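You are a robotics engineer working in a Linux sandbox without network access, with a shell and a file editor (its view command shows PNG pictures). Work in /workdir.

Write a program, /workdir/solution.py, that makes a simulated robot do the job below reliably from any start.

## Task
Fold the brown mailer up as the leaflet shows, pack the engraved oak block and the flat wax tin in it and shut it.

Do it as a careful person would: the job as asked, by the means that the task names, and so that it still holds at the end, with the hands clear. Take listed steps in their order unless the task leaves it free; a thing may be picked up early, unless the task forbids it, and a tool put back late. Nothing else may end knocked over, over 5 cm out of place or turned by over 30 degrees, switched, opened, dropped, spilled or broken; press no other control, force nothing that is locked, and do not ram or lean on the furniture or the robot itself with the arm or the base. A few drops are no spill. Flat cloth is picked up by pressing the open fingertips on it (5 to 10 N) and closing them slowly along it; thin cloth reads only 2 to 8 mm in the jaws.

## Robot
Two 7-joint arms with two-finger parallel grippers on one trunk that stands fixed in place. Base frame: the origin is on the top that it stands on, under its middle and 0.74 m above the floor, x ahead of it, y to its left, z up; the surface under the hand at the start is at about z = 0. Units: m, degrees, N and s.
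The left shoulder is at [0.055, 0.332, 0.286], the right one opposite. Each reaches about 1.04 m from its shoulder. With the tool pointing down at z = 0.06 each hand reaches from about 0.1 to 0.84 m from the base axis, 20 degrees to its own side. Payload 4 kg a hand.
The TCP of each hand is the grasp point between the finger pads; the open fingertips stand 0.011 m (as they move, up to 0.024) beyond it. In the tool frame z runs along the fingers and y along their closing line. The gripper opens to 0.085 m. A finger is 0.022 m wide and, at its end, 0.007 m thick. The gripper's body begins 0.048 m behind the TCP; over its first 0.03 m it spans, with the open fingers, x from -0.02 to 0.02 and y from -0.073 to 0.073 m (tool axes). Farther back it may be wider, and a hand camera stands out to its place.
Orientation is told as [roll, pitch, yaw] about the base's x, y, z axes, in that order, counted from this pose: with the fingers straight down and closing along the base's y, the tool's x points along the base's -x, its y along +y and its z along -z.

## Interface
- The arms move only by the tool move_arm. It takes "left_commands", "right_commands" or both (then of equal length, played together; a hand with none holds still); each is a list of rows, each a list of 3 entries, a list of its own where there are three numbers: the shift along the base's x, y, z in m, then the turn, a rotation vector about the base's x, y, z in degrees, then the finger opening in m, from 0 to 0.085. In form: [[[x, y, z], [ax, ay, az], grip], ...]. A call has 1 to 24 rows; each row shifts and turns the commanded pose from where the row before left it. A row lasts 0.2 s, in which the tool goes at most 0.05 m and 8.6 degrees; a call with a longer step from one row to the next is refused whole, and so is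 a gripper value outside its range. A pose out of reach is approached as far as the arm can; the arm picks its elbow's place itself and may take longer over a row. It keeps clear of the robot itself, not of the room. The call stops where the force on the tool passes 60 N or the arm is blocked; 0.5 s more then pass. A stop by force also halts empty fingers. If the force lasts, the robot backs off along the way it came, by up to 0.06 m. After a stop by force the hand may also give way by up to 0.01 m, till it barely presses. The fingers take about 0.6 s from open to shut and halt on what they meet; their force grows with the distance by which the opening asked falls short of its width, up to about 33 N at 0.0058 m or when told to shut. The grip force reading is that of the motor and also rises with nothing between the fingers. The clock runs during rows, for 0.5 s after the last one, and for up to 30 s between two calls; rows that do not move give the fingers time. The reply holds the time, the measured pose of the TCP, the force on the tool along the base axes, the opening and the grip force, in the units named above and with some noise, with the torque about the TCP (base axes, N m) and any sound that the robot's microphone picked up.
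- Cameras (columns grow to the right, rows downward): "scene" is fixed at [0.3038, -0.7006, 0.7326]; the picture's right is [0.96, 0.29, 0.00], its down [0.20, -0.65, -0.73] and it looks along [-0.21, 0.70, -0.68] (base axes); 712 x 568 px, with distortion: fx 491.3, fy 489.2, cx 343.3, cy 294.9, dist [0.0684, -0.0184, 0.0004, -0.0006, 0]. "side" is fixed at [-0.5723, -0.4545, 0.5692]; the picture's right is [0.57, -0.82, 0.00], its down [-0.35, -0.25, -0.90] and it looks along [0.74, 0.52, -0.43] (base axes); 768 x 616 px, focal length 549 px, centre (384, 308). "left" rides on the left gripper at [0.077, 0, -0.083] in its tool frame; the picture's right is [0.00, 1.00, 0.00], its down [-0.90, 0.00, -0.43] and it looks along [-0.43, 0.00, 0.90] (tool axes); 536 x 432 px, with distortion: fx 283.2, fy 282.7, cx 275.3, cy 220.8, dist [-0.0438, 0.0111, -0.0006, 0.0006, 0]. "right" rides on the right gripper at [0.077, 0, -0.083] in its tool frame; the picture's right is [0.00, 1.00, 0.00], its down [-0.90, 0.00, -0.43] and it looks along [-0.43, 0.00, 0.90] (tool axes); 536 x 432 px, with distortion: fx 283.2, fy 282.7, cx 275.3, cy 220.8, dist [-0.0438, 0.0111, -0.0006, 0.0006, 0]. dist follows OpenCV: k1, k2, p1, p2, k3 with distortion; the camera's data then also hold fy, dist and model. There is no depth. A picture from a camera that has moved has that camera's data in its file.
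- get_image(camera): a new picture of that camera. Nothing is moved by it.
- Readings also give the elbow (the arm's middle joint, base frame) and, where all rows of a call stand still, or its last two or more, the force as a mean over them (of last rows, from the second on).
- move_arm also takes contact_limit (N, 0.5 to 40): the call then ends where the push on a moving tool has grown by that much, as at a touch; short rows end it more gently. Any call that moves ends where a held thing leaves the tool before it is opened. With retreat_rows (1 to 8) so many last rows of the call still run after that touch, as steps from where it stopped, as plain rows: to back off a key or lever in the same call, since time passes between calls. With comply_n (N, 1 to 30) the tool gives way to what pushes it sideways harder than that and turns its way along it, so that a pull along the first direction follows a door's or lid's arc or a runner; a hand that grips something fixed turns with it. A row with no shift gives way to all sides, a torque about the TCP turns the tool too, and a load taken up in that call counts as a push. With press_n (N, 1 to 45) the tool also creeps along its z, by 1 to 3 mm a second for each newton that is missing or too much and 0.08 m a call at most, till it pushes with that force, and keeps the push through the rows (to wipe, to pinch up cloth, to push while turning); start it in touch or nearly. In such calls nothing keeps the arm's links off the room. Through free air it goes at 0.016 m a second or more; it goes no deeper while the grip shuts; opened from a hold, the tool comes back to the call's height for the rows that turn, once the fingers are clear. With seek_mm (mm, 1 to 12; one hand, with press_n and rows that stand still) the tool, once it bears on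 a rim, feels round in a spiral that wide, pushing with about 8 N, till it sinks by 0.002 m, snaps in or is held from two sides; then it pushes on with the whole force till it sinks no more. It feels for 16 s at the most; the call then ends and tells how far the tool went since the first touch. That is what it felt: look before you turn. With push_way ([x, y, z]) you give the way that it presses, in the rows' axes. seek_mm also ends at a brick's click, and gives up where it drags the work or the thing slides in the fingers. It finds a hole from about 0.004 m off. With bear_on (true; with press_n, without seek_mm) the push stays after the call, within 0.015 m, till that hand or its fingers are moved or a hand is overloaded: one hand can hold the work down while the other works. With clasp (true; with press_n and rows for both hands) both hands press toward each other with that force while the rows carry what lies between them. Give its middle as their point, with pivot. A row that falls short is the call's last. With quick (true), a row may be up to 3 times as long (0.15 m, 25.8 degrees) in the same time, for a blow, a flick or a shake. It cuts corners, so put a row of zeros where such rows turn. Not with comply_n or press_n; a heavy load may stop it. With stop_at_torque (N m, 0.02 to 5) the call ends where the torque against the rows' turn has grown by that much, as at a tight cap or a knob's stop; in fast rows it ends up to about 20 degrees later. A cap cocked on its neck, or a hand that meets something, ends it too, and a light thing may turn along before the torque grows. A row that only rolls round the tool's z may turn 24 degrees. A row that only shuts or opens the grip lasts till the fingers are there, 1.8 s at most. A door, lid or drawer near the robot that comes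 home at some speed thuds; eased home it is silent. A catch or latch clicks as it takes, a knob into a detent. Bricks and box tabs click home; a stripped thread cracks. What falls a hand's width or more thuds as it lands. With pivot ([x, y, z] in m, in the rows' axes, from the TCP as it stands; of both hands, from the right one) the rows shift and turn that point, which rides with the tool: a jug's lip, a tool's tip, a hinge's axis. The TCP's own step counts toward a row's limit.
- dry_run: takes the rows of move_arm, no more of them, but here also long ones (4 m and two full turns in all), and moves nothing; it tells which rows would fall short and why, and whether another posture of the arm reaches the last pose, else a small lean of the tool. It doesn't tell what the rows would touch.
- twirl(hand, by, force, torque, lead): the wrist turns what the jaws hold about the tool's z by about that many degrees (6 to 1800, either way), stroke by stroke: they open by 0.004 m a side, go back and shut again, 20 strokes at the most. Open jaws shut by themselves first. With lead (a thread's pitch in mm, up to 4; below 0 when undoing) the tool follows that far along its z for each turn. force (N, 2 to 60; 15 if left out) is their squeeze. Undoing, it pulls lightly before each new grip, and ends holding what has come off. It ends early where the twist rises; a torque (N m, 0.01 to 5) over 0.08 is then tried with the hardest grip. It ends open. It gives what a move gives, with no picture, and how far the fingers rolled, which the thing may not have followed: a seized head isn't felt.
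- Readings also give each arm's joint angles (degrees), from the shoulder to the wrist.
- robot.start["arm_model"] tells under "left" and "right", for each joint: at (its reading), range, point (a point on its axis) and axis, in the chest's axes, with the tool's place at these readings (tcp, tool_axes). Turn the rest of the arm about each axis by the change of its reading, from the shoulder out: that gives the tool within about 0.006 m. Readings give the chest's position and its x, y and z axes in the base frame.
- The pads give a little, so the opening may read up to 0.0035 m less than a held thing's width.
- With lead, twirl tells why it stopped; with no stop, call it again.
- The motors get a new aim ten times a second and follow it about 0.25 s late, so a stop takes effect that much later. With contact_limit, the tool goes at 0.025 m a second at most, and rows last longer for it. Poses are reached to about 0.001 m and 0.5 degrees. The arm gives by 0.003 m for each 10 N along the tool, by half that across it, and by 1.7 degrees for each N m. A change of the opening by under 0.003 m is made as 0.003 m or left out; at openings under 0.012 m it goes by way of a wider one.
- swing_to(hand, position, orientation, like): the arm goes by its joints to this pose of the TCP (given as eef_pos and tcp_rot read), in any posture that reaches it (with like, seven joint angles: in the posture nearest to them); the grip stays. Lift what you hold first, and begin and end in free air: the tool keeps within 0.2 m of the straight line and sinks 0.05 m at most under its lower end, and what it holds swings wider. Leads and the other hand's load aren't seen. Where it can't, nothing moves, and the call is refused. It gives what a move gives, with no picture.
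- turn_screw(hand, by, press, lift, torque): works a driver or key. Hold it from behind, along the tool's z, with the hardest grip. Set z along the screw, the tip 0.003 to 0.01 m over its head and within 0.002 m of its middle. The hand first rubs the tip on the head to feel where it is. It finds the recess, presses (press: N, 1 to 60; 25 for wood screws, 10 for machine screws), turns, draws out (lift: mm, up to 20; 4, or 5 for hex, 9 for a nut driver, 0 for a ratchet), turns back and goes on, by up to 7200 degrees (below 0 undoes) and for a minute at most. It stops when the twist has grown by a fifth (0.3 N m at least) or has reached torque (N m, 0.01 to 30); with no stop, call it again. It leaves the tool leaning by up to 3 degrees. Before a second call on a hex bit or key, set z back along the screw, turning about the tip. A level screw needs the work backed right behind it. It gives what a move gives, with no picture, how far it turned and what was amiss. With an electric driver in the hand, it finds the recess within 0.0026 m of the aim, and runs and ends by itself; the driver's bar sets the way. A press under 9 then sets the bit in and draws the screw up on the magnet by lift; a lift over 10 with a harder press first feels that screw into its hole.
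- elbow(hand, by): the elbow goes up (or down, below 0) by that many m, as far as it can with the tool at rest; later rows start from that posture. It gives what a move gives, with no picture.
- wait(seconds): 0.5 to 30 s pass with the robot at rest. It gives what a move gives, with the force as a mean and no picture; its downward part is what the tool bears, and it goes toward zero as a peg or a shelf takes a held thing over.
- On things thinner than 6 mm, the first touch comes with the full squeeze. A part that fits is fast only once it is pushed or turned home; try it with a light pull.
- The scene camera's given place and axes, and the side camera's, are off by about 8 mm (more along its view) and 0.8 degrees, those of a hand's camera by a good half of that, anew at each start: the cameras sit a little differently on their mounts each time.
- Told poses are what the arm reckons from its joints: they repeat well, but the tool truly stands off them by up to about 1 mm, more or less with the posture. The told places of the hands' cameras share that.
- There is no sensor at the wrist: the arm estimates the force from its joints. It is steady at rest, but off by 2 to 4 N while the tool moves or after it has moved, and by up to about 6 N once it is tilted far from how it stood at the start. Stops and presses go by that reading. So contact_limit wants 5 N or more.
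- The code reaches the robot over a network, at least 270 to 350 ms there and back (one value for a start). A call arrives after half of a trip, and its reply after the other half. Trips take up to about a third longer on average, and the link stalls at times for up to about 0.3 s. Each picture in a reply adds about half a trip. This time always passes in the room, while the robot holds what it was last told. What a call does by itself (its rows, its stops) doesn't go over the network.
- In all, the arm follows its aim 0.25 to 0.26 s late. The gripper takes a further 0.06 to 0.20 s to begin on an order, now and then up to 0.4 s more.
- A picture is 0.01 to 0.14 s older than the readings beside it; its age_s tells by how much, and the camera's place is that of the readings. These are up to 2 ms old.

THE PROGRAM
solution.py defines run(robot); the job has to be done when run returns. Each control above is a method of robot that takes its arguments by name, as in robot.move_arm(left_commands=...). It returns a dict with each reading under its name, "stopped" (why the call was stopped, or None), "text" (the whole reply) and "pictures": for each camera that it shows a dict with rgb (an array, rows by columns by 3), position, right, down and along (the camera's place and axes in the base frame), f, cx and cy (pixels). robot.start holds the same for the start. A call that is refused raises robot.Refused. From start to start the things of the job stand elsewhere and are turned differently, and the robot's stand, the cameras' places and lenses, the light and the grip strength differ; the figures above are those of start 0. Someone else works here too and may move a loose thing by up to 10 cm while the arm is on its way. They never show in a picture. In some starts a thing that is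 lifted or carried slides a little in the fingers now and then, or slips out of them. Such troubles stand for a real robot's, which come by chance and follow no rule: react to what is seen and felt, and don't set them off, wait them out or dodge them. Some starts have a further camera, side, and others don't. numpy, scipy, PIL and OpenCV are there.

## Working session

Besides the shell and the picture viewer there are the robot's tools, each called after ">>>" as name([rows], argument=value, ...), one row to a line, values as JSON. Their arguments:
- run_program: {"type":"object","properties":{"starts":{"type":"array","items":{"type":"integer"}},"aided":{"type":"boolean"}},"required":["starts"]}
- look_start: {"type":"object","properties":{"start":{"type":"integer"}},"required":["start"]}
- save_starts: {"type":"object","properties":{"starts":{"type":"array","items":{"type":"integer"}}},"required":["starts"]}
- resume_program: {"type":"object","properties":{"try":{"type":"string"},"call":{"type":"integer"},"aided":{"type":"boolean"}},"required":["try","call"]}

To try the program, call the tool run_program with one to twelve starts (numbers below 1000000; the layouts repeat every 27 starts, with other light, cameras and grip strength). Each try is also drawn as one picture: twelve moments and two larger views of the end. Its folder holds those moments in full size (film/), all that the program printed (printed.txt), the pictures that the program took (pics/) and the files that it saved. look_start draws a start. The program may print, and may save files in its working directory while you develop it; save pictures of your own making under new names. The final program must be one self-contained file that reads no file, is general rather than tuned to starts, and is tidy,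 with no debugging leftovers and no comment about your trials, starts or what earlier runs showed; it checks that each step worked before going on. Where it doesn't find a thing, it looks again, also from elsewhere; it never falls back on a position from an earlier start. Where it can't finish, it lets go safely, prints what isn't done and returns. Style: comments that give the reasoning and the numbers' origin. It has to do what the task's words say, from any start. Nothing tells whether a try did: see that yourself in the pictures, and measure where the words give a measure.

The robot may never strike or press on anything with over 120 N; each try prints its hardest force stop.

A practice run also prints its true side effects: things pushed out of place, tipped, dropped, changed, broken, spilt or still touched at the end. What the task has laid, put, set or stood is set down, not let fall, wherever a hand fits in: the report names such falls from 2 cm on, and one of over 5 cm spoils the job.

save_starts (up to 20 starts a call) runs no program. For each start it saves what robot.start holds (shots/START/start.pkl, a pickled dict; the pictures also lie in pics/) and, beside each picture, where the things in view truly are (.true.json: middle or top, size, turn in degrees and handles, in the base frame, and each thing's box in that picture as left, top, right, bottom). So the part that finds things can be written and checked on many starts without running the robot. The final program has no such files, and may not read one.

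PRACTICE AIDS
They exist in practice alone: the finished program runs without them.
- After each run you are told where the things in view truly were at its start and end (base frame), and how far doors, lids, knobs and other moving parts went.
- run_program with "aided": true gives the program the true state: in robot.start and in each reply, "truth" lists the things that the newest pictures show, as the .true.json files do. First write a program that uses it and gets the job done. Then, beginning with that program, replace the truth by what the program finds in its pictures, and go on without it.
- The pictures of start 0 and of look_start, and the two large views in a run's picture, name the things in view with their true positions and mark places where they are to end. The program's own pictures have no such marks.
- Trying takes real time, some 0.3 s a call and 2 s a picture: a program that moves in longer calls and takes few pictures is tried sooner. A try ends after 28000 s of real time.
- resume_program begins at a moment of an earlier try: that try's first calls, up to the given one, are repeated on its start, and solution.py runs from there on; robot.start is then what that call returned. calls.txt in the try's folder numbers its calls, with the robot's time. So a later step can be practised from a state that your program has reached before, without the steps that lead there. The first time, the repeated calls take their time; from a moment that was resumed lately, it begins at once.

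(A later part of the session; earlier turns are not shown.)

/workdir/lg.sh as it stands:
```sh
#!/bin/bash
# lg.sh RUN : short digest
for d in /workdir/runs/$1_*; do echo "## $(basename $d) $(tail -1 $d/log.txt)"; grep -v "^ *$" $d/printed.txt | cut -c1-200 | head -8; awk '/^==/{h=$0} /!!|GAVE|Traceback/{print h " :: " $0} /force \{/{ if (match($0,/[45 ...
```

>>> run_program(starts=[15,18,19,20,22,23,24,25,26], aided=true)

```text
start 15: the program ran to its end; ended at 1194 s after 436 calls; force stops 0; side effects: none; picture: runs/086_start15/film.png
truly, at the start (base frame, m): brown mailer middle [0.207, -0.083, 0.002], turned 102.0 degrees; engraved oak block middle [0.185, -0.56, 0.01], turned -154.0 degrees; brown mailer inside top [0.204, -0.084, 0.003], turned 102.0 degrees; flat wax tin middle [0.036, 0.155, 0.01], turned 46.0 degrees; brown mailer front wall middle [0.3, -0.064, 0.002], turned to 0.0 degrees (shut 90.0, open 0.0); brown mailer right front ear middle [0.273, 0.06, 0.002], turned to -0.0 degrees (shut 90.0, open 0.0); brown mailer left front ear middle [0.325, -0.189, 0.002], turned to -0.0 degrees (shut 90.0, open 0.0); brown mailer right outer wall middle [0.18, 0.051, 0.002], turned to 0.0 degrees (shut 90.0, open 0.0); brown mailer left outer wall middle [0.235, -0.218, 0.002], turned to 0.0 degrees (shut 90.0, open 0.0); brown mailer right wall top middle [0.172, 0.087, 0.002], turned to 0.0 degrees (shut 90.0, open 0.0); brown mailer left wall top middle [0.243, -0.254, 0.002], turned to 0.0 degrees (shut 90.0, open 0.0); brown mailer right inner wall middle [0.165, 0.122, 0.002], turned to 0.0 degrees (shut 90.0, open 0.0); brown mailer back wall middle [0.114, -0.103, 0.002], turned to -0.0 degrees (shut 90.0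, open 0.0); brown mailer left inner wall middle [0.25, -0.289, 0.002], turned to 0.0 degrees (shut 90.0, open 0.0); brown mailer right back ear middle [0.09, 0.022, 0.002], turned to 0.0 degrees (shut 90.0, open 0.0); brown mailer left back ear middle [0.142, -0.227, 0.002], turned to 0.0 degrees (shut 90.0, open 0.0)
truly, at the end (base frame, m): brown mailer middle [0.208, 0.02, 0.002], turned -90.0 degrees; engraved oak block middle [0.216, -0.011, 0.013], turned 0.0 degrees; brown mailer inside top [0.212, 0.02, 0.003], turned -90.0 degrees; flat wax tin middle [0.202, 0.057, 0.013], turned -179.0 degrees; brown mailer left wall top middle [0.207, 0.12, 0.068], turned to 91.7 degrees (shut 90.0, open 0.0); brown mailer right wall top middle [0.208, -0.081, 0.069], turned to 87.8 degrees (shut 90.0, open 0.0); brown mailer left back ear middle [0.241, 0.12, 0.033], turned to 89.6 degrees (shut 90.0, open 0.0); brown mailer left lid wing middle [0.207, 0.112, 0.043], turned to 89.1 degrees (shut 90.0, open 0.0); brown mailer left outer wall middle [0.207, 0.123, 0.035], turned to 89.6 degrees (shut 90.0, open 0.0); brown mailer left inner wall middle [0.207, 0.116, 0.035], turned to 87.6 degrees (shut 90.0, open 0.0); brown mailer right back ear middle [0.241, -0.08, 0.033], turned to 89.6 degrees (shut 90.0, open 0.0); brown mailer left front ear middle [0.173, 0.12, 0.034], turned to 89.5 degrees (shut 90.0, open 0.0); brown mailer right lid wing middle [0.208, -0.073, 0.043], turned to 89.1 degrees (shut 90.0, open 0.0); brown mailer right outer wall middle [0.208, -0.084, 0.035], turned to 89.6 degrees (shut 90.0, open 0.0); brown mailer right inner wall middle [0.208, -0.077, 0.036], turned to 91.6 degrees (shut 90.0, open 0.0); brown mailer lid middle [0.208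, 0.02, 0.068], turned to 89.7 degrees (shut 90.0, open 0.0)
truly, parts that move: brown mailer front wall turns from 90 (shut) to 0 (open) degrees: 0 at the start, 0 to 129 on the way, 89.3 at the end; brown mailer right front ear turns from 90 (shut) to 0 (open) degrees: -0 at the start, -0 to 144.4 on the way, 89.5 at the end; brown mailer left front ear turns from 90 (shut) to 0 (open) degrees: -0 at the start, -0 to 146.7 on the way, 89.5 at the end; brown mailer right outer wall turns from 90 (shut) to 0 (open) degrees: 0 at the start, -1.3 to 90.4 on the way, 89.6 at the end; brown mailer left outer wall turns from 90 (shut) to 0 (open) degrees: 0 at the start, 0 to 90.4 on the way, 89.6 at the end; brown mailer right wall top turns from 90 (shut) to 0 (open) degrees: 0 at the start, 0 to 90.5 on the way, 87.8 at the end; brown mailer left wall top turns from 90 (shut) to 0 (open) degrees: 0 at the start, 0 to 98.8 on the way, 91.7 at the end; brown mailer right inner wall turns from 90 (shut) to 0 (open) degrees: 0 at the start, 0 to 109.1 on the way, 91.6 at the end
DONE

start 18: the program ran to its end; ended at 1268 s after 455 calls; force stops 0; side effects: none; picture: runs/086_start18/film.png
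truly, at the start (base frame, m): brown mailer middle [0.213, 0.086, 0.002], turned -98.0 degrees; engraved oak block middle [0.358, 0.3, 0.01], turned 38.0 degrees; brown mailer inside top [0.217, 0.086, 0.003], turned -98.0 degrees; flat wax tin middle [0.078, -0.214, 0.01], turned -113.0 degrees; brown mailer right lid wing middle [0.384, -0.055, 0.002], turned to 0.0 degrees (shut 90.0, open 0.0); brown mailer tuck flap middle [0.489, 0.049, 0.002], turned to -0.0 degrees (shut 90.0, open 0.0); mailer leaflet middle [0.43, -0.322, 0.133], turned -99.0 degrees; brown mailer lid middle [0.4, 0.061, 0.002], turned to -0.0 degrees (shut 90.0, open 0.0); brown mailer right back ear middle [0.289, -0.053, 0.002], turned to 0.0 degrees (shut 90.0, open 0.0); brown mailer back wall middle [0.307, 0.074, 0.002], turned to -0.0 degrees (shut 90.0, open 0.0); brown mailer right outer wall middle [0.194, -0.049, 0.002], turned to 0.0 degrees (shut 90.0, open 0.0); brown mailer right wall top middle [0.189, -0.086, 0.002], turned to 0.0 degrees (shut 90.0, open 0.0); brown mailer left lid wing middle [0.416, 0.177, 0.002], turned to 0.0 degrees (shut 90.0, open 0.0); brown mailer right inner wall middle [0.185, -0.122, 0.002], turned to 0.0 degrees (shut 90.0, open 0.0); brown mailer left inner wall middle [0.241, 0.295, 0.002], turned to 0.0 degrees (shut 90.0, open 0.0); brown mailer left back ear middle [0.323, 0.2, 0.002], turned to 0.0 degrees (shut 90.0, open 0.0)
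truly, at the end (base frame, m): brown mailer middle [0.205, 0.022, 0.002], turned -89.0 degrees; engraved oak block middle [0.21, -0.005, 0.013], turned -179.0 degrees; brown mailer inside top [0.209, 0.022, 0.003], turned -89.0 degrees; flat wax tin middle [0.196, 0.063, 0.013], turned 9.0 degrees; mailer leaflet middle [0.43, -0.322, 0.133], turned -99.0 degrees; brown mailer left wall top middle [0.204, 0.122, 0.069], turned to 89.6 degrees (shut 90.0, open 0.0); brown mailer right wall top middle [0.206, -0.078, 0.069], turned to 86.0 degrees (shut 90.0, open 0.0); brown mailer left back ear middle [0.238, 0.122, 0.033], turned to 89.6 degrees (shut 90.0, open 0.0); brown mailer left lid wing middle [0.204, 0.114, 0.043], turned to 89.1 degrees (shut 90.0, open 0.0); brown mailer left outer wall middle [0.204, 0.125, 0.035], turned to 89.6 degrees (shut 90.0, open 0.0); brown mailer left inner wall middle [0.204, 0.118, 0.036], turned to 89.8 degrees (shut 90.0, open 0.0); brown mailer right back ear middle [0.239, -0.078, 0.033], turned to 89.6 degrees (shut 90.0, open 0.0); brown mailer left front ear middle [0.17, 0.122, 0.034], turned to 89.5 degrees (shut 90.0, open 0.0); brown mailer right lid wing middle [0.206, -0.071, 0.043], turned to 89.1 degrees (shut 90.0, open 0.0); brown mailer right outer wall middle [0.206, -0.082, 0.035], turned to 89.6 degrees (shut 90.0, open 0.0); brown mailer right inner wall middle [0.206, -0.075, 0.036], turned to 93.3 degrees (shut 90.0, open 0.0)
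truly, parts that move: brown mailer right lid wing turns from 90 (shut) to 0 (open) degrees: 0 at the start, 0 to 105.1 on the way, 89.1 at the end; brown mailer tuck flap turns from 90 (shut) to 0 (open) degrees: -0 at the start, -0.6 to 109.3 on the way, 89.8 at the end; brown mailer lid turns from 90 (shut) to 0 (open) degrees: -0 at the start, -87.2 to 106.6 on the way, 89.9 at the end; brown mailer right back ear turns from 90 (shut) to 0 (open) degrees: 0 at the start, -78.1 to 144.7 on the way, 89.6 at the end; brown mailer back wall turns from 90 (shut) to 0 (open) degrees: -0 at the start, -0.6 to 162 on the way, 90.9 at the end; brown mailer right outer wall turns from 90 (shut) to 0 (open) degrees: 0 at the start, -1.4 to 90.4 on the way, 89.6 at the end; brown mailer right wall top turns from 90 (shut) to 0 (open) degrees: 0 at the start, 0 to 88.1 on the way, 86 at the end; brown mailer left lid wing turns from 90 (shut) to 0 (open) degrees: 0 at the start, -1.6 to 104.8 on the way, 89.1 at the end
DONE

start 19: the program ran to its end; ended at 1355 s after 489 calls; force stops 0; side effects: none; picture: runs/086_start19/film.png
truly, at the start (base frame, m): brown mailer middle [0.2, 0.126, 0.002], turned -65.0 degrees; engraved oak block middle [0.181, 0.427, 0.01], turned 92.0 degrees; brown mailer inside top [0.204, 0.128, 0.003], turned -65.0 degrees; flat wax tin middle [0.14, -0.21, 0.01], turned -27.0 degrees; brown mailer right back ear middle [0.339, 0.05, 0.002], turned to 0.0 degrees (shut 90.0, open 0.0); brown mailer right lid wing middle [0.421, 0.1, 0.002], turned to 0.0 degrees (shut 90.0, open 0.0); brown mailer right wall top middle [0.273, -0.031, 0.002], turned to 0.0 degrees (shut 90.0, open 0.0); brown mailer right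 outer wall middle [0.258, 0.002, 0.002], turned to 0.0 degrees (shut 90.0, open 0.0); brown mailer right inner wall middle [0.288, -0.064, 0.002], turned to 0.0 degrees (shut 90.0, open 0.0); brown mailer back wall middle [0.286, 0.166, 0.002], turned to -0.0 degrees (shut 90.0, open 0.0); brown mailer lid middle [0.371, 0.206, 0.002], turned to -0.0 degrees (shut 90.0, open 0.0); brown mailer left lid wing middle [0.323, 0.312, 0.002], turned to 0.0 degrees (shut 90.0, open 0.0); brown mailer right front ear middle [0.169, -0.029, 0.002], turned to -0.0 degrees (shut 90.0, open 0.0); brown mailer tuck flap middle [0.453, 0.243, 0.002], turned to -0.0 degrees (shut 90.0, open 0.0); brown mailer front wall middle [0.114, 0.087, 0.002], turned to 0.0 degrees (shut 90.0, open 0.0); brown mailer left back ear middle [0.232, 0.281, 0.002], turned to 0.0 degrees (shut 90.0, open 0.0)
truly, at the end (base frame, m): brown mailer middle [0.209, 0.02, 0.002], turned -89.0 degrees; engraved oak block middle [0.217, -0.008, 0.013], turned -179.0 degrees; brown mailer inside top [0.213, 0.02, 0.003], turned -89.0 degrees; mailer leaflet middle [0.441, -0.326, 0.133], turned -96.0 degrees; brown mailer left wall top middle [0.208, 0.12, 0.069], turned to 88.8 degrees (shut 90.0, open 0.0); brown mailer right wall top middle [0.21, -0.081, 0.069], turned to 87.5 degrees (shut 90.0, open 0.0); brown mailer left back ear middle [0.241, 0.12, 0.033], turned to 89.6 degrees (shut 90.0, open 0.0); brown mailer left lid wing middle [0.208, 0.112, 0.043], turned to 89.1 degrees (shut 90.0, open 0.0); brown mailer left outer wall middle [0.208, 0.123, 0.035], turned to 89.6 degrees (shut 90.0, open 0.0); brown mailer left inner wall middle [0.208, 0.116, 0.036], turned to 90.6 degrees (shut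 90.0, open 0.0); brown mailer right back ear middle [0.243, -0.08, 0.033], turned to 89.6 degrees (shut 90.0, open 0.0); brown mailer right lid wing middle [0.209, -0.073, 0.043], turned to 89.1 degrees (shut 90.0, open 0.0); brown mailer right outer wall middle [0.21, -0.084, 0.035], turned to 89.6 degrees (shut 90.0, open 0.0); brown mailer right inner wall middle [0.21, -0.077, 0.036], turned to 91.8 degrees (shut 90.0, open 0.0); brown mailer lid middle [0.209, 0.02, 0.068], turned to 89.2 degrees (shut 90.0, open 0.0); brown mailer right front ear middle [0.175, -0.081, 0.034], turned to 89.5 degrees (shut 90.0, open 0.0)
truly, parts that move: brown mailer right back ear turns from 90 (shut) to 0 (open) degrees: 0 at the start, -77.8 to 145 on the way, 89.6 at the end; brown mailer right lid wing turns from 90 (shut) to 0 (open) degrees: 0 at the start, 0 to 104.6 on the way, 89.1 at the end; brown mailer right wall top turns from 90 (shut) to 0 (open) degrees: 0 at the start, 0 to 89.4 on the way, 87.5 at the end; brown mailer right outer wall turns from 90 (shut) to 0 (open) degrees: 0 at the start, -0.6 to 90.4 on the way, 89.6 at the end; brown mailer right inner wall turns from 90 (shut) to 0 (open) degrees: 0 at the start, 0 to 110.2 on the way, 91.8 at the end; brown mailer back wall turns from 90 (shut) to 0 (open) degrees: -0 at the start, -0.9 to 162.1 on the way, 91 at the end; brown mailer lid turns from 90 (shut) to 0 (open) degrees: -0 at the start, -87.7 to 104.8 on the way, 89.2 at the end; brown mailer left lid wing turns from 90 (shut) to 0 (open) degrees: 0 at the start, -1.5 to 105.1 on the way, 89.1 at the end
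Trying to move the block and the tin out of the way: the tin is not in the fingers.
DONE

start 20: the program ran to its end; ended at 1635 s after 585 calls; force stops 0; side effects: none; picture: runs/086_start20/film.png
truly, at the start (base frame, m): brown mailer middle [0.11, 0.161, 0.002], turned -91.0 degrees; engraved oak block middle [0.249, 0.489, 0.01], turned -36.0 degrees; brown mailer inside top [0.114, 0.161, 0.003], turned -91.0 degrees; flat wax tin middle [0.119, -0.151, 0.01], turned -69.0 degrees; brown mailer right lid wing middle [0.297, 0.041, 0.002], turned to 0.0 degrees (shut 90.0, open 0.0); brown mailer tuck flap middle [0.388, 0.156, 0.002], turned to -0.0 degrees (shut 90.0, open 0.0); brown mailer lid middle [0.299, 0.158, 0.002], turned to -0.0 degrees (shut 90.0, open 0.0); brown mailer right back ear middle [0.201, 0.032, 0.002], turned to 0.0 degrees (shut 90.0, open 0.0); brown mailer back wall middle [0.205, 0.159, 0.002], turned to -0.0 degrees (shut 90.0, open 0.0); brown mailer left lid wing middle [0.301, 0.275, 0.002], turned to 0.0 degrees (shut 90.0, open 0.0); brown mailer right outer wall middle [0.107, 0.024, 0.002], turned to 0.0 degrees (shut 90.0, open 0.0); brown mailer right wall top middle [0.107, -0.013, 0.002], turned to 0.0 degrees (shut 90.0, open 0.0); mailer leaflet middle [0.405, -0.27, 0.133], turned -97.0 degrees; brown mailer left back ear middle [0.206, 0.287, 0.002], turned to 0.0 degrees (shut 90.0, open 0.0); brown mailer right inner wall middle [0.106, -0.049, 0.002], turned to 0.0 degrees (shut 90.0, open 0.0); brown mailer left outer wall middle [0.113, 0.298, 0.002], turned to 0.0 degrees (shut 90.0, open 0.0)
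truly, at the end (base frame, m): brown mailer middle [0.208, 0.019, 0.002], turned -89.0 degrees; engraved oak block middle [0.214, -0.008, 0.013], turned -179.0 degrees; flat wax tin middle [0.199, 0.056, 0.013], turned 156.0 degrees; mailer leaflet middle [0.41, -0.27, 0.133], turned -97.0 degrees; brown mailer left wall top middle [0.207, 0.119, 0.069], turned to 89.0 degrees (shut 90.0, open 0.0); brown mailer right wall top middle [0.21, -0.081, 0.069], turned to 87.8 degrees (shut 90.0, open 0.0); brown mailer left back ear middle [0.24, 0.12, 0.033], turned to 89.6 degrees (shut 90.0, open 0.0); brown mailer left lid wing middle [0.207, 0.111, 0.043], turned to 89.1 degrees (shut 90.0, open 0.0); brown mailer left outer wall middle [0.207, 0.123, 0.035], turned to 89.6 degrees (shut 90.0, open 0.0); brown mailer left inner wall middle [0.207, 0.115, 0.036], turned to 90.3 degrees (shut 90.0, open 0.0); brown mailer left front ear middle [0.173, 0.119, 0.034], turned to 89.5 degrees (shut 90.0, open 0.0); brown mailer right lid wing middle [0.209, -0.073, 0.043], turned to 89.1 degrees (shut 90.0, open 0.0); brown mailer right outer wall middle [0.21, -0.084, 0.035], turned to 89.6 degrees (shut 90.0, open 0.0); brown mailer right inner wall middle [0.21, -0.077, 0.036], turned to 91.6 degrees (shut 90.0, open 0.0); brown mailer lid middle [0.209, 0.019, 0.068], turned to 89.4 degrees (shut 90.0, open 0.0); brown mailer right front ear middle [0.175, -0.082, 0.034], turned to 89.5 degrees (shut 90.0, open 0.0)
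truly, parts that move: brown mailer right lid wing turns from 90 (shut) to 0 (open) degrees: 0 at the start, 0 to 105 on the way, 89.1 at the end; brown mailer tuck flap turns from 90 (shut) to 0 (open) degrees: -0 at the start, -0.7 to 109.9 on the way, 90.2 at the end; brown mailer lid turns from 90 (shut) to 0 (open) degrees: -0 at the start, -87.7 to 106.7 on the way, 89.4 at the end; brown mailer right back ear turns from 90 (shut) to 0 (open) degrees: 0 at the start, -77.5 to 145.7 on the way, 89.6 at the end; brown mailer back wall turns from 90 (shut) to 0 (open) degrees: -0 at the start, -0.6 to 162 on the way, 91 at the end; brown mailer left lid wing turns from 90 (shut) to 0 (open) degrees: 0 at the start, -1.4 to 104.3 on the way, 89.1 at the end; brown mailer right outer wall turns from 90 (shut) to 0 (open) degrees: 0 at the start, -0.3 to 90.4 on the way, 89.6 at the end; brown mailer right wall top turns from 90 (shut) to 0 (open) degrees: 0 at the start, 0 to 94.7 on the way, 87.8 at the end
Trying to crease the back wall: the mailer has moved.
Trying to roll the right wall over: its tabs did not click home.
Trying to roll the left wall over: its tabs did not click home.
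DONE

start 22: the program ran to its end; ended at 1341 s after 486 calls; force stops 0; side effects: none; picture: runs/086_start22/film.png
truly, at the start (base frame, m): brown mailer middle [0.141, 0.12, 0.002], turned 96.0 degrees; engraved oak block middle [0.015, -0.143, 0.01], turned 27.0 degrees; brown mailer inside top [0.137, 0.12, 0.003], turned 96.0 degrees; flat wax tin middle [0.287, 0.48, 0.01], turned 11.0 degrees; brown mailer left front ear middle [0.248, 0.003, 0.002], turned to -0.0 degrees (shut 90.0, open 0.0); brown mailer front wall middle [0.235, 0.13, 0.002], turned to 0.0 degrees (shut 90.0, open 0.0); brown mailer left outer wall middle [0.156, -0.016, 0.002], turned to 0.0 degrees (shut 90.0, open 0.0); brown mailer left wall top middle [0.159, -0.053, 0.002], turned to 0.0 degrees (shut 90.0, open 0.0); brown mailer left inner wall middle [0.163, -0.089, 0.002], turned to 0.0 degrees (shut 90.0, open 0.0); brown mailer right front ear middle [0.221, 0.257, 0.002], turned to -0.0 degrees (shut 90.0, open 0.0); brown mailer left back ear middle [0.061, -0.016, 0.002], turned to 0.0 degrees (shut 90.0, open 0.0); brown mailer right outer wall middle [0.127, 0.256, 0.002], turned to 0.0 degrees (shut 90.0, open 0.0); brown mailer back wall middle [0.047, 0.11, 0.002], turned to -0.0 degrees (shut 90.0, open 0.0); brown mailer right inner wall middle [0.119, 0.329, 0.002], turned to 0.0 degrees (shut 90.0, open 0.0); brown mailer right wall top middle [0.123, 0.293, 0.002], turned to 0.0 degrees (shut 90.0, open 0.0)
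truly, at the end (base frame, m): brown mailer middle [0.208, 0.02, 0.002], turned -90.0 degrees; engraved oak block middle [0.214, -0.007, 0.013], turned 180.0 degrees; brown mailer inside top [0.212, 0.019, 0.003], turned -90.0 degrees; flat wax tin middle [0.198, 0.057, 0.013], turned -125.0 degrees; brown mailer left wall top middle [0.208, 0.12, 0.069], turned to 88.5 degrees (shut 90.0, open 0.0); brown mailer right wall top middle [0.207, -0.081, 0.069], turned to 83.7 degrees (shut 90.0, open 0.0); brown mailer left back ear middle [0.242, 0.119, 0.033], turned to 89.6 degrees (shut 90.0, open 0.0); brown mailer left lid wing middle [0.208, 0.112, 0.043], turned to 89.1 degrees (shut 90.0, open 0.0); brown mailer left outer wall middle [0.208, 0.123, 0.035], turned to 89.6 degrees (shut 90.0, open 0.0); brown mailer left inner wall middle [0.208, 0.116, 0.036], turned to 90.9 degrees (shut 90.0, open 0.0); brown mailer right back ear middle [0.24, -0.081, 0.033], turned to 89.6 degrees (shut 90.0, open 0.0); brown mailer left front ear middle [0.174, 0.12, 0.034], turned to 89.5 degrees (shut 90.0, open 0.0); brown mailer right lid wing middle [0.207, -0.073, 0.043], turned to 89.1 degrees (shut 90.0, open 0.0); brown mailer right outer wall middle [0.207, -0.084, 0.035], turned to 89.6 degrees (shut 90.0, open 0.0); brown mailer right inner wall middle [0.207, -0.077, 0.036], turned to 95.6 degrees (shut 90.0, open 0.0); brown mailer lid middle [0.208, 0.02, 0.068], turned to 89.4 degrees (shut 90.0, open 0.0)
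truly, parts that move: brown mailer left front ear turns from 90 (shut) to 0 (open) degrees: -0 at the start, -0 to 144.4 on the way, 89.5 at the end; brown mailer front wall turns from 90 (shut) to 0 (open) degrees: 0 at the start, 0 to 129.1 on the way, 89.4 at the end; brown mailer left outer wall turns from 90 (shut) to 0 (open) degrees: 0 at the start, 0 to 90.4 on the way, 89.6 at the end; brown mailer left wall top turns from 90 (shut) to 0 (open) degrees: 0 at the start, 0 to 98.2 on the way, 88.5 at the end; brown mailer left inner wall turns from 90 (shut) to 0 (open) degrees: 0 at the start, 0 to 108.7 on the way, 90.9 at the end; brown mailer right front ear turns from 90 (shut) to 0 (open) degrees: -0 at the start, -0 to 144.6 on the way, 89.5 at the end; brown mailer left back ear turns from 90 (shut) to 0 (open) degrees: 0 at the start, -77.6 to 143.7 on the way, 89.6 at the end; brown mailer right outer wall turns from 90 (shut) to 0 (open) degrees: 0 at the start, -1.3 to 90.4 on the way, 89.6 at the end
Trying to roll the right wall over: its tabs did not click home.
DONE

start 23: the program ran to its end; ended at 1251 s after 458 calls; force stops 0; side effects: none; picture: runs/086_start23/film.png
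truly, at the start (base frame, m): brown mailer middle [0.16, 0.144, 0.002], turned 108.0 degrees; engraved oak block middle [0.054, -0.176, 0.01], turned 43.0 degrees; brown mailer inside top [0.156, 0.143, 0.003], turned 108.0 degrees; flat wax tin middle [0.232, 0.455, 0.01], turned 106.0 degrees; brown mailer left front ear middle [0.288, 0.052, 0.002], turned to -0.0 degrees (shut 90.0, open 0.0); brown mailer left wall top middle [0.213, -0.021, 0.002], turned to 0.0 degrees (shut 90.0, open 0.0); brown mailer left inner wall middle [0.224, -0.056, 0.002], turned to 0.0 degrees (shut 90.0, open 0.0); brown mailer left outer wall middle [0.201, 0.014, 0.002], turned to 0.0 degrees (shut 90.0, open 0.0); brown mailer front wall middle [0.25, 0.173, 0.002], turned to 0.0 degrees (shut 90.0, open 0.0); brown mailer left back ear middle [0.109, -0.006, 0.002], turned to 0.0 degrees (shut 90.0, open 0.0); brown mailer right front ear middle [0.21, 0.294, 0.002], turned to -0.0 degrees (shut 90.0, open 0.0); brown mailer back wall middle [0.069, 0.115, 0.002], turned to -0.0 degrees (shut 90.0, open 0.0); brown mailer right outer wall middle [0.118, 0.275, 0.002], turned to 0.0 degrees (shut 90.0, open 0.0); brown mailer left lid wing middle [0.015, -0.025, 0.002], turned to 0.0 degrees (shut 90.0, open 0.0)
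truly, at the end (base frame, m): brown mailer middle [0.211, 0.02, 0.002], turned -90.0 degrees; engraved oak block middle [0.22, -0.008, 0.013], turned -179.0 degrees; brown mailer inside top [0.215, 0.02, 0.003], turned -90.0 degrees; flat wax tin middle [0.205, 0.058, 0.013], turned -121.0 degrees; brown mailer left wall top middle [0.21, 0.12, 0.069], turned to 89.1 degrees (shut 90.0, open 0.0); brown mailer right wall top middle [0.211, -0.08, 0.069], turned to 82.6 degrees (shut 90.0, open 0.0); brown mailer left back ear middle [0.243, 0.12, 0.033], turned to 89.6 degrees (shut 90.0, open 0.0); brown mailer left lid wing middle [0.21, 0.112, 0.043], turned to 89.1 degrees (shut 90.0, open 0.0); brown mailer left outer wall middle [0.21, 0.123, 0.035], turned to 89.6 degrees (shut 90.0, open 0.0); brown mailer left inner wall middle [0.21, 0.116, 0.036], turned to 90.3 degrees (shut 90.0, open 0.0); brown mailer right back ear middle [0.245, -0.08, 0.033], turned to 89.6 degrees (shut 90.0, open 0.0); brown mailer left front ear middle [0.176, 0.12, 0.034], turned to 89.5 degrees (shut 90.0, open 0.0); brown mailer right lid wing middle [0.211, -0.073, 0.043], turned to 89.1 degrees (shut 90.0, open 0.0); brown mailer right outer wall middle [0.211, -0.084, 0.035], turned to 89.6 degrees (shut 90.0, open 0.0); brown mailer right inner wall middle [0.211, -0.077, 0.036], turned to 96.7 degrees (shut 90.0, open 0.0); brown mailer lid middle [0.211, 0.02, 0.068], turned to 89.6 degrees (shut 90.0, open 0.0)
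truly, parts that move: brown mailer left front ear turns from 90 (shut) to 0 (open) degrees: -0 at the start, -0 to 146.1 on the way, 89.5 at the end; brown mailer left wall top turns from 90 (shut) to 0 (open) degrees: 0 at the start, 0 to 98.4 on the way, 89.1 at the end; brown mailer left inner wall turns from 90 (shut) to 0 (open) degrees: 0 at the start, 0 to 109.6 on the way, 90.3 at the end; brown mailer left outer wall turns from 90 (shut) to 0 (open) degrees: 0 at the start, 0 to 90.4 on the way, 89.6 at the end; brown mailer front wall turns from 90 (shut) to 0 (open) degrees: 0 at the start, 0 to 130 on the way, 89.4 at the end; brown mailer left back ear turns from 90 (shut) to 0 (open) degrees: 0 at the start, -78.4 to 145.1 on the way, 89.6 at the end; brown mailer right front ear turns from 90 (shut) to 0 (open) degrees: -0 at the start, -0 to 143.5 on the way, 89.5 at the end; brown mailer back wall turns from 90 (shut) to 0 (open) degrees: -0 at the start, -0.9 to 162.1 on the way, 91 at the end
DONE

start 24: the program ran to its end; ended at 1425 s after 510 calls; force stops 0; side effects: none; picture: runs/086_start24/film.png
truly, at the start (base frame, m): brown mailer middle [0.176, 0.087, 0.002], turned -103.0 degrees; engraved oak block middle [0.175, 0.4, 0.01], turned -37.0 degrees; brown mailer inside top [0.18, 0.086, 0.003], turned -103.0 degrees; flat wax tin middle [0.221, -0.133, 0.01], turned -162.0 degrees; brown mailer lid middle [0.36, 0.046, 0.002], turned to 0.0 degrees (shut 90.0, open 0.0); brown mailer tuck flap middle [0.447, 0.026, 0.002], turned to 0.0 degrees (shut 90.0, open 0.0); brown mailer right lid wing middle [0.335, -0.068, 0.002], turned to -0.0 degrees (shut 90.0, open 0.0); brown mailer back wall middle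 [0.269, 0.066, 0.002], turned to 0.0 degrees (shut 90.0, open 0.0); brown mailer left lid wing middle [0.386, 0.16, 0.002], turned to 0.0 degrees (shut 90.0, open 0.0); brown mailer right back ear middle [0.24, -0.058, 0.002], turned to 0.0 degrees (shut 90.0, open 0.0); brown mailer left back ear middle [0.295, 0.191, 0.002], turned to 0.0 degrees (shut 90.0, open 0.0); brown mailer right outer wall middle [0.146, -0.046, 0.002], turned to 0.0 degrees (shut 90.0, open 0.0); brown mailer left outer wall middle [0.206, 0.221, 0.002], turned to -0.0 degrees (shut 90.0, open 0.0); brown mailer right wall top middle [0.138, -0.082, 0.002], turned to 0.0 degrees (shut 90.0, open 0.0); brown mailer left wall top middle [0.214, 0.257, 0.002], turned to 0.0 degrees (shut 90.0, open 0.0); brown mailer right inner wall middle [0.13, -0.118, 0.002], turned to 0.0 degrees (shut 90.0, open 0.0)
truly, at the end (base frame, m): brown mailer middle [0.213, 0.02, 0.002], turned -90.0 degrees; engraved oak block middle [0.221, -0.01, 0.013], turned 0.0 degrees; brown mailer inside top [0.217, 0.02, 0.003], turned -90.0 degrees; flat wax tin middle [0.209, 0.057, 0.013], turned 108.0 degrees; mailer leaflet middle [0.442, -0.314, 0.133], turned -95.0 degrees; brown mailer left wall top middle [0.212, 0.12, 0.069], turned to 89.5 degrees (shut 90.0, open 0.0); brown mailer right wall top middle [0.214, -0.081, 0.069], turned to 86.3 degrees (shut 90.0, open 0.0); brown mailer left back ear middle [0.246, 0.12, 0.033], turned to 89.6 degrees (shut 90.0, open 0.0); brown mailer left lid wing middle [0.213, 0.112, 0.043], turned to 89.1 degrees (shut 90.0, open 0.0); brown mailer left outer wall middle [0.212, 0.123, 0.035], turned to 89.6 degrees (shut 90.0, open 0.0); brown mailer left inner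 wall middle [0.212, 0.116, 0.036], turned to 89.9 degrees (shut 90.0, open 0.0); brown mailer right back ear middle [0.247, -0.08, 0.033], turned to 89.6 degrees (shut 90.0, open 0.0); brown mailer left front ear middle [0.178, 0.12, 0.034], turned to 89.5 degrees (shut 90.0, open 0.0); brown mailer right lid wing middle [0.214, -0.073, 0.043], turned to 89.1 degrees (shut 90.0, open 0.0); brown mailer right outer wall middle [0.214, -0.084, 0.035], turned to 89.6 degrees (shut 90.0, open 0.0); brown mailer right inner wall middle [0.214, -0.077, 0.036], turned to 93.0 degrees (shut 90.0, open 0.0)
truly, parts that move: brown mailer lid turns from 90 (shut) to 0 (open) degrees: 0 at the start, -87.3 to 106.6 on the way, 89.7 at the end; brown mailer tuck flap turns from 90 (shut) to 0 (open) degrees: 0 at the start, -0.7 to 107.7 on the way, 90 at the end; brown mailer right lid wing turns from 90 (shut) to 0 (open) degrees: -0 at the start, -0.2 to 104.7 on the way, 89.1 at the end; brown mailer back wall turns from 90 (shut) to 0 (open) degrees: 0 at the start, -0.5 to 161.8 on the way, 91 at the end; brown mailer left lid wing turns from 90 (shut) to 0 (open) degrees: 0 at the start, -1.7 to 104.6 on the way, 89.1 at the end; brown mailer right back ear turns from 90 (shut) to 0 (open) degrees: 0 at the start, -77.6 to 143.8 on the way, 89.6 at the end; brown mailer left back ear turns from 90 (shut) to 0 (open) degrees: 0 at the start, -77.6 to 144.6 on the way, 89.6 at the end; brown mailer right outer wall turns from 90 (shut) to 0 (open) degrees: 0 at the start, -1.3 to 90.4 on the way, 89.6 at the end
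Trying to move the block and the tin out of the way: the tin is not in the fingers.
DONE

start 25: the program ran to its end; ended at 1314 s after 468 calls; force stops 0; side effects: none; picture: runs/086_start25/film.png
truly, at the start (base frame, m): brown mailer middle [0.147, 0.16, 0.002], turned -91.0 degrees; engraved oak block middle [0.19, 0.494, 0.01], turned -43.0 degrees; brown mailer inside top [0.151, 0.16, 0.003], turned -91.0 degrees; flat wax tin middle [0.101, -0.225, 0.01], turned -124.0 degrees; brown mailer right lid wing middle [0.333, 0.039, 0.002], turned to 0.0 degrees (shut 90.0, open 0.0); brown mailer right back ear middle [0.237, 0.031, 0.002], turned to 0.0 degrees (shut 90.0, open 0.0); brown mailer lid middle [0.335, 0.156, 0.002], turned to -0.0 degrees (shut 90.0, open 0.0); brown mailer tuck flap middle [0.425, 0.154, 0.002], turned to -0.0 degrees (shut 90.0, open 0.0); brown mailer back wall middle [0.242, 0.158, 0.002], turned to -0.0 degrees (shut 90.0, open 0.0); brown mailer right outer wall middle [0.143, 0.023, 0.002], turned to 0.0 degrees (shut 90.0, open 0.0); brown mailer right wall top middle [0.143, -0.014, 0.002], turned to 0.0 degrees (shut 90.0, open 0.0); brown mailer right inner wall middle [0.142, -0.05, 0.002], turned to 0.0 degrees (shut 90.0, open 0.0); mailer leaflet middle [0.431, -0.317, 0.133], turned -92.0 degrees; brown mailer left lid wing middle [0.338, 0.273, 0.002], turned to 0.0 degrees (shut 90.0, open 0.0); brown mailer left back ear middle [0.243, 0.286, 0.002], turned to 0.0 degrees (shut 90.0, open 0.0)
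truly, at the end (base frame, m): brown mailer middle [0.21, 0.019, 0.002], turned -89.0 degrees; engraved oak block middle [0.218, -0.007, 0.013], turned 1.0 degrees; brown mailer inside top [0.214, 0.019, 0.003], turned -89.0 degrees; flat wax tin middle [0.206, 0.059, 0.013], turned -123.0 degrees; mailer leaflet middle [0.431, -0.317, 0.133], turned -92.0 degrees; brown mailer left wall top middle [0.209, 0.119, 0.069], turned to 88.6 degrees (shut 90.0, open 0.0); brown mailer right wall top middle [0.212, -0.081, 0.069], turned to 86.9 degrees (shut 90.0, open 0.0); brown mailer left back ear middle [0.242, 0.12, 0.033], turned to 89.6 degrees (shut 90.0, open 0.0); brown mailer left lid wing middle [0.209, 0.112, 0.043], turned to 89.1 degrees (shut 90.0, open 0.0); brown mailer left outer wall middle [0.209, 0.123, 0.035], turned to 89.6 degrees (shut 90.0, open 0.0); brown mailer left inner wall middle [0.209, 0.116, 0.036], turned to 90.8 degrees (shut 90.0, open 0.0); brown mailer right back ear middle [0.246, -0.08, 0.033], turned to 89.6 degrees (shut 90.0, open 0.0); brown mailer left front ear middle [0.174, 0.119, 0.034], turned to 89.5 degrees (shut 90.0, open 0.0); brown mailer right lid wing middle [0.212, -0.073, 0.043], turned to 89.1 degrees (shut 90.0, open 0.0); brown mailer right outer wall middle [0.212, -0.084, 0.035], turned to 89.6 degrees (shut 90.0, open 0.0); brown mailer right inner wall middle [0.212, -0.077, 0.036], turned to 92.4 degrees (shut 90.0, open 0.0)
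truly, parts that move: brown mailer right lid wing turns from 90 (shut) to 0 (open) degrees: 0 at the start, -0.3 to 104.7 on the way, 89.1 at the end; brown mailer right back ear turns from 90 (shut) to 0 (open) degrees: 0 at the start, -77.3 to 144.4 on the way, 89.6 at the end; brown mailer lid turns from 90 (shut) to 0 (open) degrees: -0 at the start, -87.8 to 104.6 on the way, 89.6 at the end; brown mailer tuck flap turns from 90 (shut) to 0 (open) degrees: -0 at the start, -0 to 120 on the way, 90 at the end; brown mailer back wall turns from 90 (shut) to 0 (open) degrees: -0 at the start, -0.8 to 161.9 on the way, 91 at the end; brown mailer right outer wall turns from 90 (shut) to 0 (open) degrees: 0 at the start, -0.3 to 90.4 on the way, 89.6 at the end; brown mailer right wall top turns from 90 (shut) to 0 (open) degrees: 0 at the start, 0 to 90.7 on the way, 86.9 at the end; brown mailer right inner wall turns from 90 (shut) to 0 (open) degrees: 0 at the start, 0 to 109.8 on the way, 92.4 at the end
DONE

start 26: the program ran to its end; ended at 1543 s after 546 calls; force stops 0; side effects: none; picture: runs/086_start26/film.png
truly, at the start (base frame, m): brown mailer middle [0.191, 0.086, 0.002], turned -106.0 degrees; engraved oak block middle [0.192, 0.543, 0.01], turned 77.0 degrees; brown mailer inside top [0.195, 0.085, 0.003], turned -106.0 degrees; flat wax tin middle [0.205, -0.33, 0.01], turned -15.0 degrees; brown mailer lid middle [0.372, 0.034, 0.002], turned to -0.0 degrees (shut 90.0, open 0.0); brown mailer tuck flap middle [0.458, 0.009, 0.002], turned to 0.0 degrees (shut 90.0, open 0.0); brown mailer back wall middle [0.282, 0.06, 0.002], turned to 0.0 degrees (shut 90.0, open 0.0); brown mailer left lid wing middle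 [0.405, 0.146, 0.002], turned to 0.0 degrees (shut 90.0, open 0.0); brown mailer right lid wing middle [0.34, -0.079, 0.002], turned to 0.0 degrees (shut 90.0, open 0.0); brown mailer left back ear middle [0.316, 0.183, 0.002], turned to 0.0 degrees (shut 90.0, open 0.0); brown mailer right back ear middle [0.246, -0.062, 0.002], turned to 0.0 degrees (shut 90.0, open 0.0); brown mailer left outer wall middle [0.229, 0.218, 0.002], turned to 0.0 degrees (shut 90.0, open 0.0); brown mailer right outer wall middle [0.153, -0.046, 0.002], turned to 0.0 degrees (shut 90.0, open 0.0); brown mailer left wall top middle [0.239, 0.253, 0.002], turned to 0.0 degrees (shut 90.0, open 0.0); brown mailer right wall top middle [0.143, -0.081, 0.002], turned to 0.0 degrees (shut 90.0, open 0.0); brown mailer left inner wall middle [0.249, 0.288, 0.002], turned to 0.0 degrees (shut 90.0, open 0.0)
truly, at the end (base frame, m): brown mailer middle [0.208, 0.021, 0.002], turned -90.0 degrees; engraved oak block middle [0.213, -0.008, 0.013], turned -180.0 degrees; brown mailer inside top [0.212, 0.021, 0.003], turned -90.0 degrees; flat wax tin middle [0.201, 0.058, 0.013], turned 152.0 degrees; mailer leaflet middle [0.442, -0.326, 0.133], turned -96.0 degrees; brown mailer left wall top middle [0.207, 0.121, 0.069], turned to 89.3 degrees (shut 90.0, open 0.0); brown mailer right wall top middle [0.208, -0.079, 0.069], turned to 88.1 degrees (shut 90.0, open 0.0); brown mailer left back ear middle [0.241, 0.122, 0.033], turned to 89.6 degrees (shut 90.0, open 0.0); brown mailer left lid wing middle [0.207, 0.114, 0.043], turned to 89.1 degrees (shut 90.0, open 0.0); brown mailer left outer wall middle [0.207, 0.125, 0.035], turned to 89.6 degrees (shut 90.0, open 0.0); brown mailer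 left inner wall middle [0.207, 0.118, 0.036], turned to 90.1 degrees (shut 90.0, open 0.0); brown mailer right back ear middle [0.241, -0.079, 0.033], turned to 89.6 degrees (shut 90.0, open 0.0); brown mailer left front ear middle [0.173, 0.121, 0.034], turned to 89.5 degrees (shut 90.0, open 0.0); brown mailer right lid wing middle [0.208, -0.071, 0.043], turned to 89.1 degrees (shut 90.0, open 0.0); brown mailer right outer wall middle [0.208, -0.082, 0.035], turned to 89.6 degrees (shut 90.0, open 0.0); brown mailer right inner wall middle [0.208, -0.075, 0.036], turned to 91.3 degrees (shut 90.0, open 0.0)
truly, parts that move: brown mailer lid turns from 90 (shut) to 0 (open) degrees: -0 at the start, -87.9 to 105.2 on the way, 89.6 at the end; brown mailer tuck flap turns from 90 (shut) to 0 (open) degrees: 0 at the start, 0 to 117.9 on the way, 90.1 at the end; brown mailer back wall turns from 90 (shut) to 0 (open) degrees: 0 at the start, -0.8 to 162 on the way, 91 at the end; brown mailer left lid wing turns from 90 (shut) to 0 (open) degrees: 0 at the start, -1 to 103.8 on the way, 89.1 at the end; brown mailer right lid wing turns from 90 (shut) to 0 (open) degrees: 0 at the start, -0.1 to 106.6 on the way, 89.1 at the end; brown mailer left back ear turns from 90 (shut) to 0 (open) degrees: 0 at the start, -77.3 to 146.9 on the way, 89.6 at the end; brown mailer right back ear turns from 90 (shut) to 0 (open) degrees: 0 at the start, -77.3 to 144.3 on the way, 89.6 at the end; brown mailer left outer wall turns from 90 (shut) to 0 (open) degrees: 0 at the start, 0 to 90.4 on the way, 89.6 at the end
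Trying to move the block and the tin out of the way: the tin is not in the fingers.
Trying to move the block and the tin out of the way: the tin is not where it was seen.
Trying to raise the back wall: the lid did not come up.
DONE
```

```bash
cd /workdir && ./lg.sh 086
```

```text
## 086_start15 end call 436 t 1193.2
DONE
## 086_start18 end call 455 t 1267.0
DONE
## 086_start19 end call 489 t 1353.5
Trying to move the block and the tin out of the way: the tin is not in the fingers.
DONE
== 1 move the block and the tin out of the way call 17 t 58.4 :: !! trouble at call 43 
## 086_start20 end call 585 t 1633.7
Trying to crease the back wall: the mailer has moved.
Trying to roll the right wall over: its tabs did not click home.
Trying to roll the left wall over: its tabs did not click home.
DONE
== 4 crease the back wall call 146 t 449.1 :: !! trouble at call 148 
== 7 roll the right wall over call 249 t 741.4 :: !! trouble at call 281 
== 8 roll the left wall over call 322 t 921.4 :: !! trouble at call 368 
## 086_start22 end call 486 t 1339.5
Trying to roll the right wall over: its tabs did not click home.
DONE
== 7 roll the right wall over call 195 t 566.4 :: !! trouble at call 228 
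## 086_start23 end call 458 t 1250.2
DONE
## 086_start24 end call 510 t 1423.4
Trying to move the block and the tin out of the way: the tin is not in the fingers.
DONE
== 1 move the block and the tin out of the way call 17 t 58.6 :: !! trouble at call 43 
## 086_start25 end call 468 t 1312.7
DONE
## 086_start26 end call 546 t 1541.6
Trying to move the block and the tin out of the way: the tin is not in the fingers.
Trying to move the block and the tin out of the way: the tin is not where it was seen.
Trying to raise the back wall: the lid did not come up.
DONE
== 1 move the block and the tin out of the way call 17 t 56.0 :: !! trouble at call 25 
== 1 move the block and the tin out of the way call 17 t 56.0 :: !! trouble at call 65 
== 3 raise the back wall call 143 t 438.8 :: !! trouble at call 165 
```

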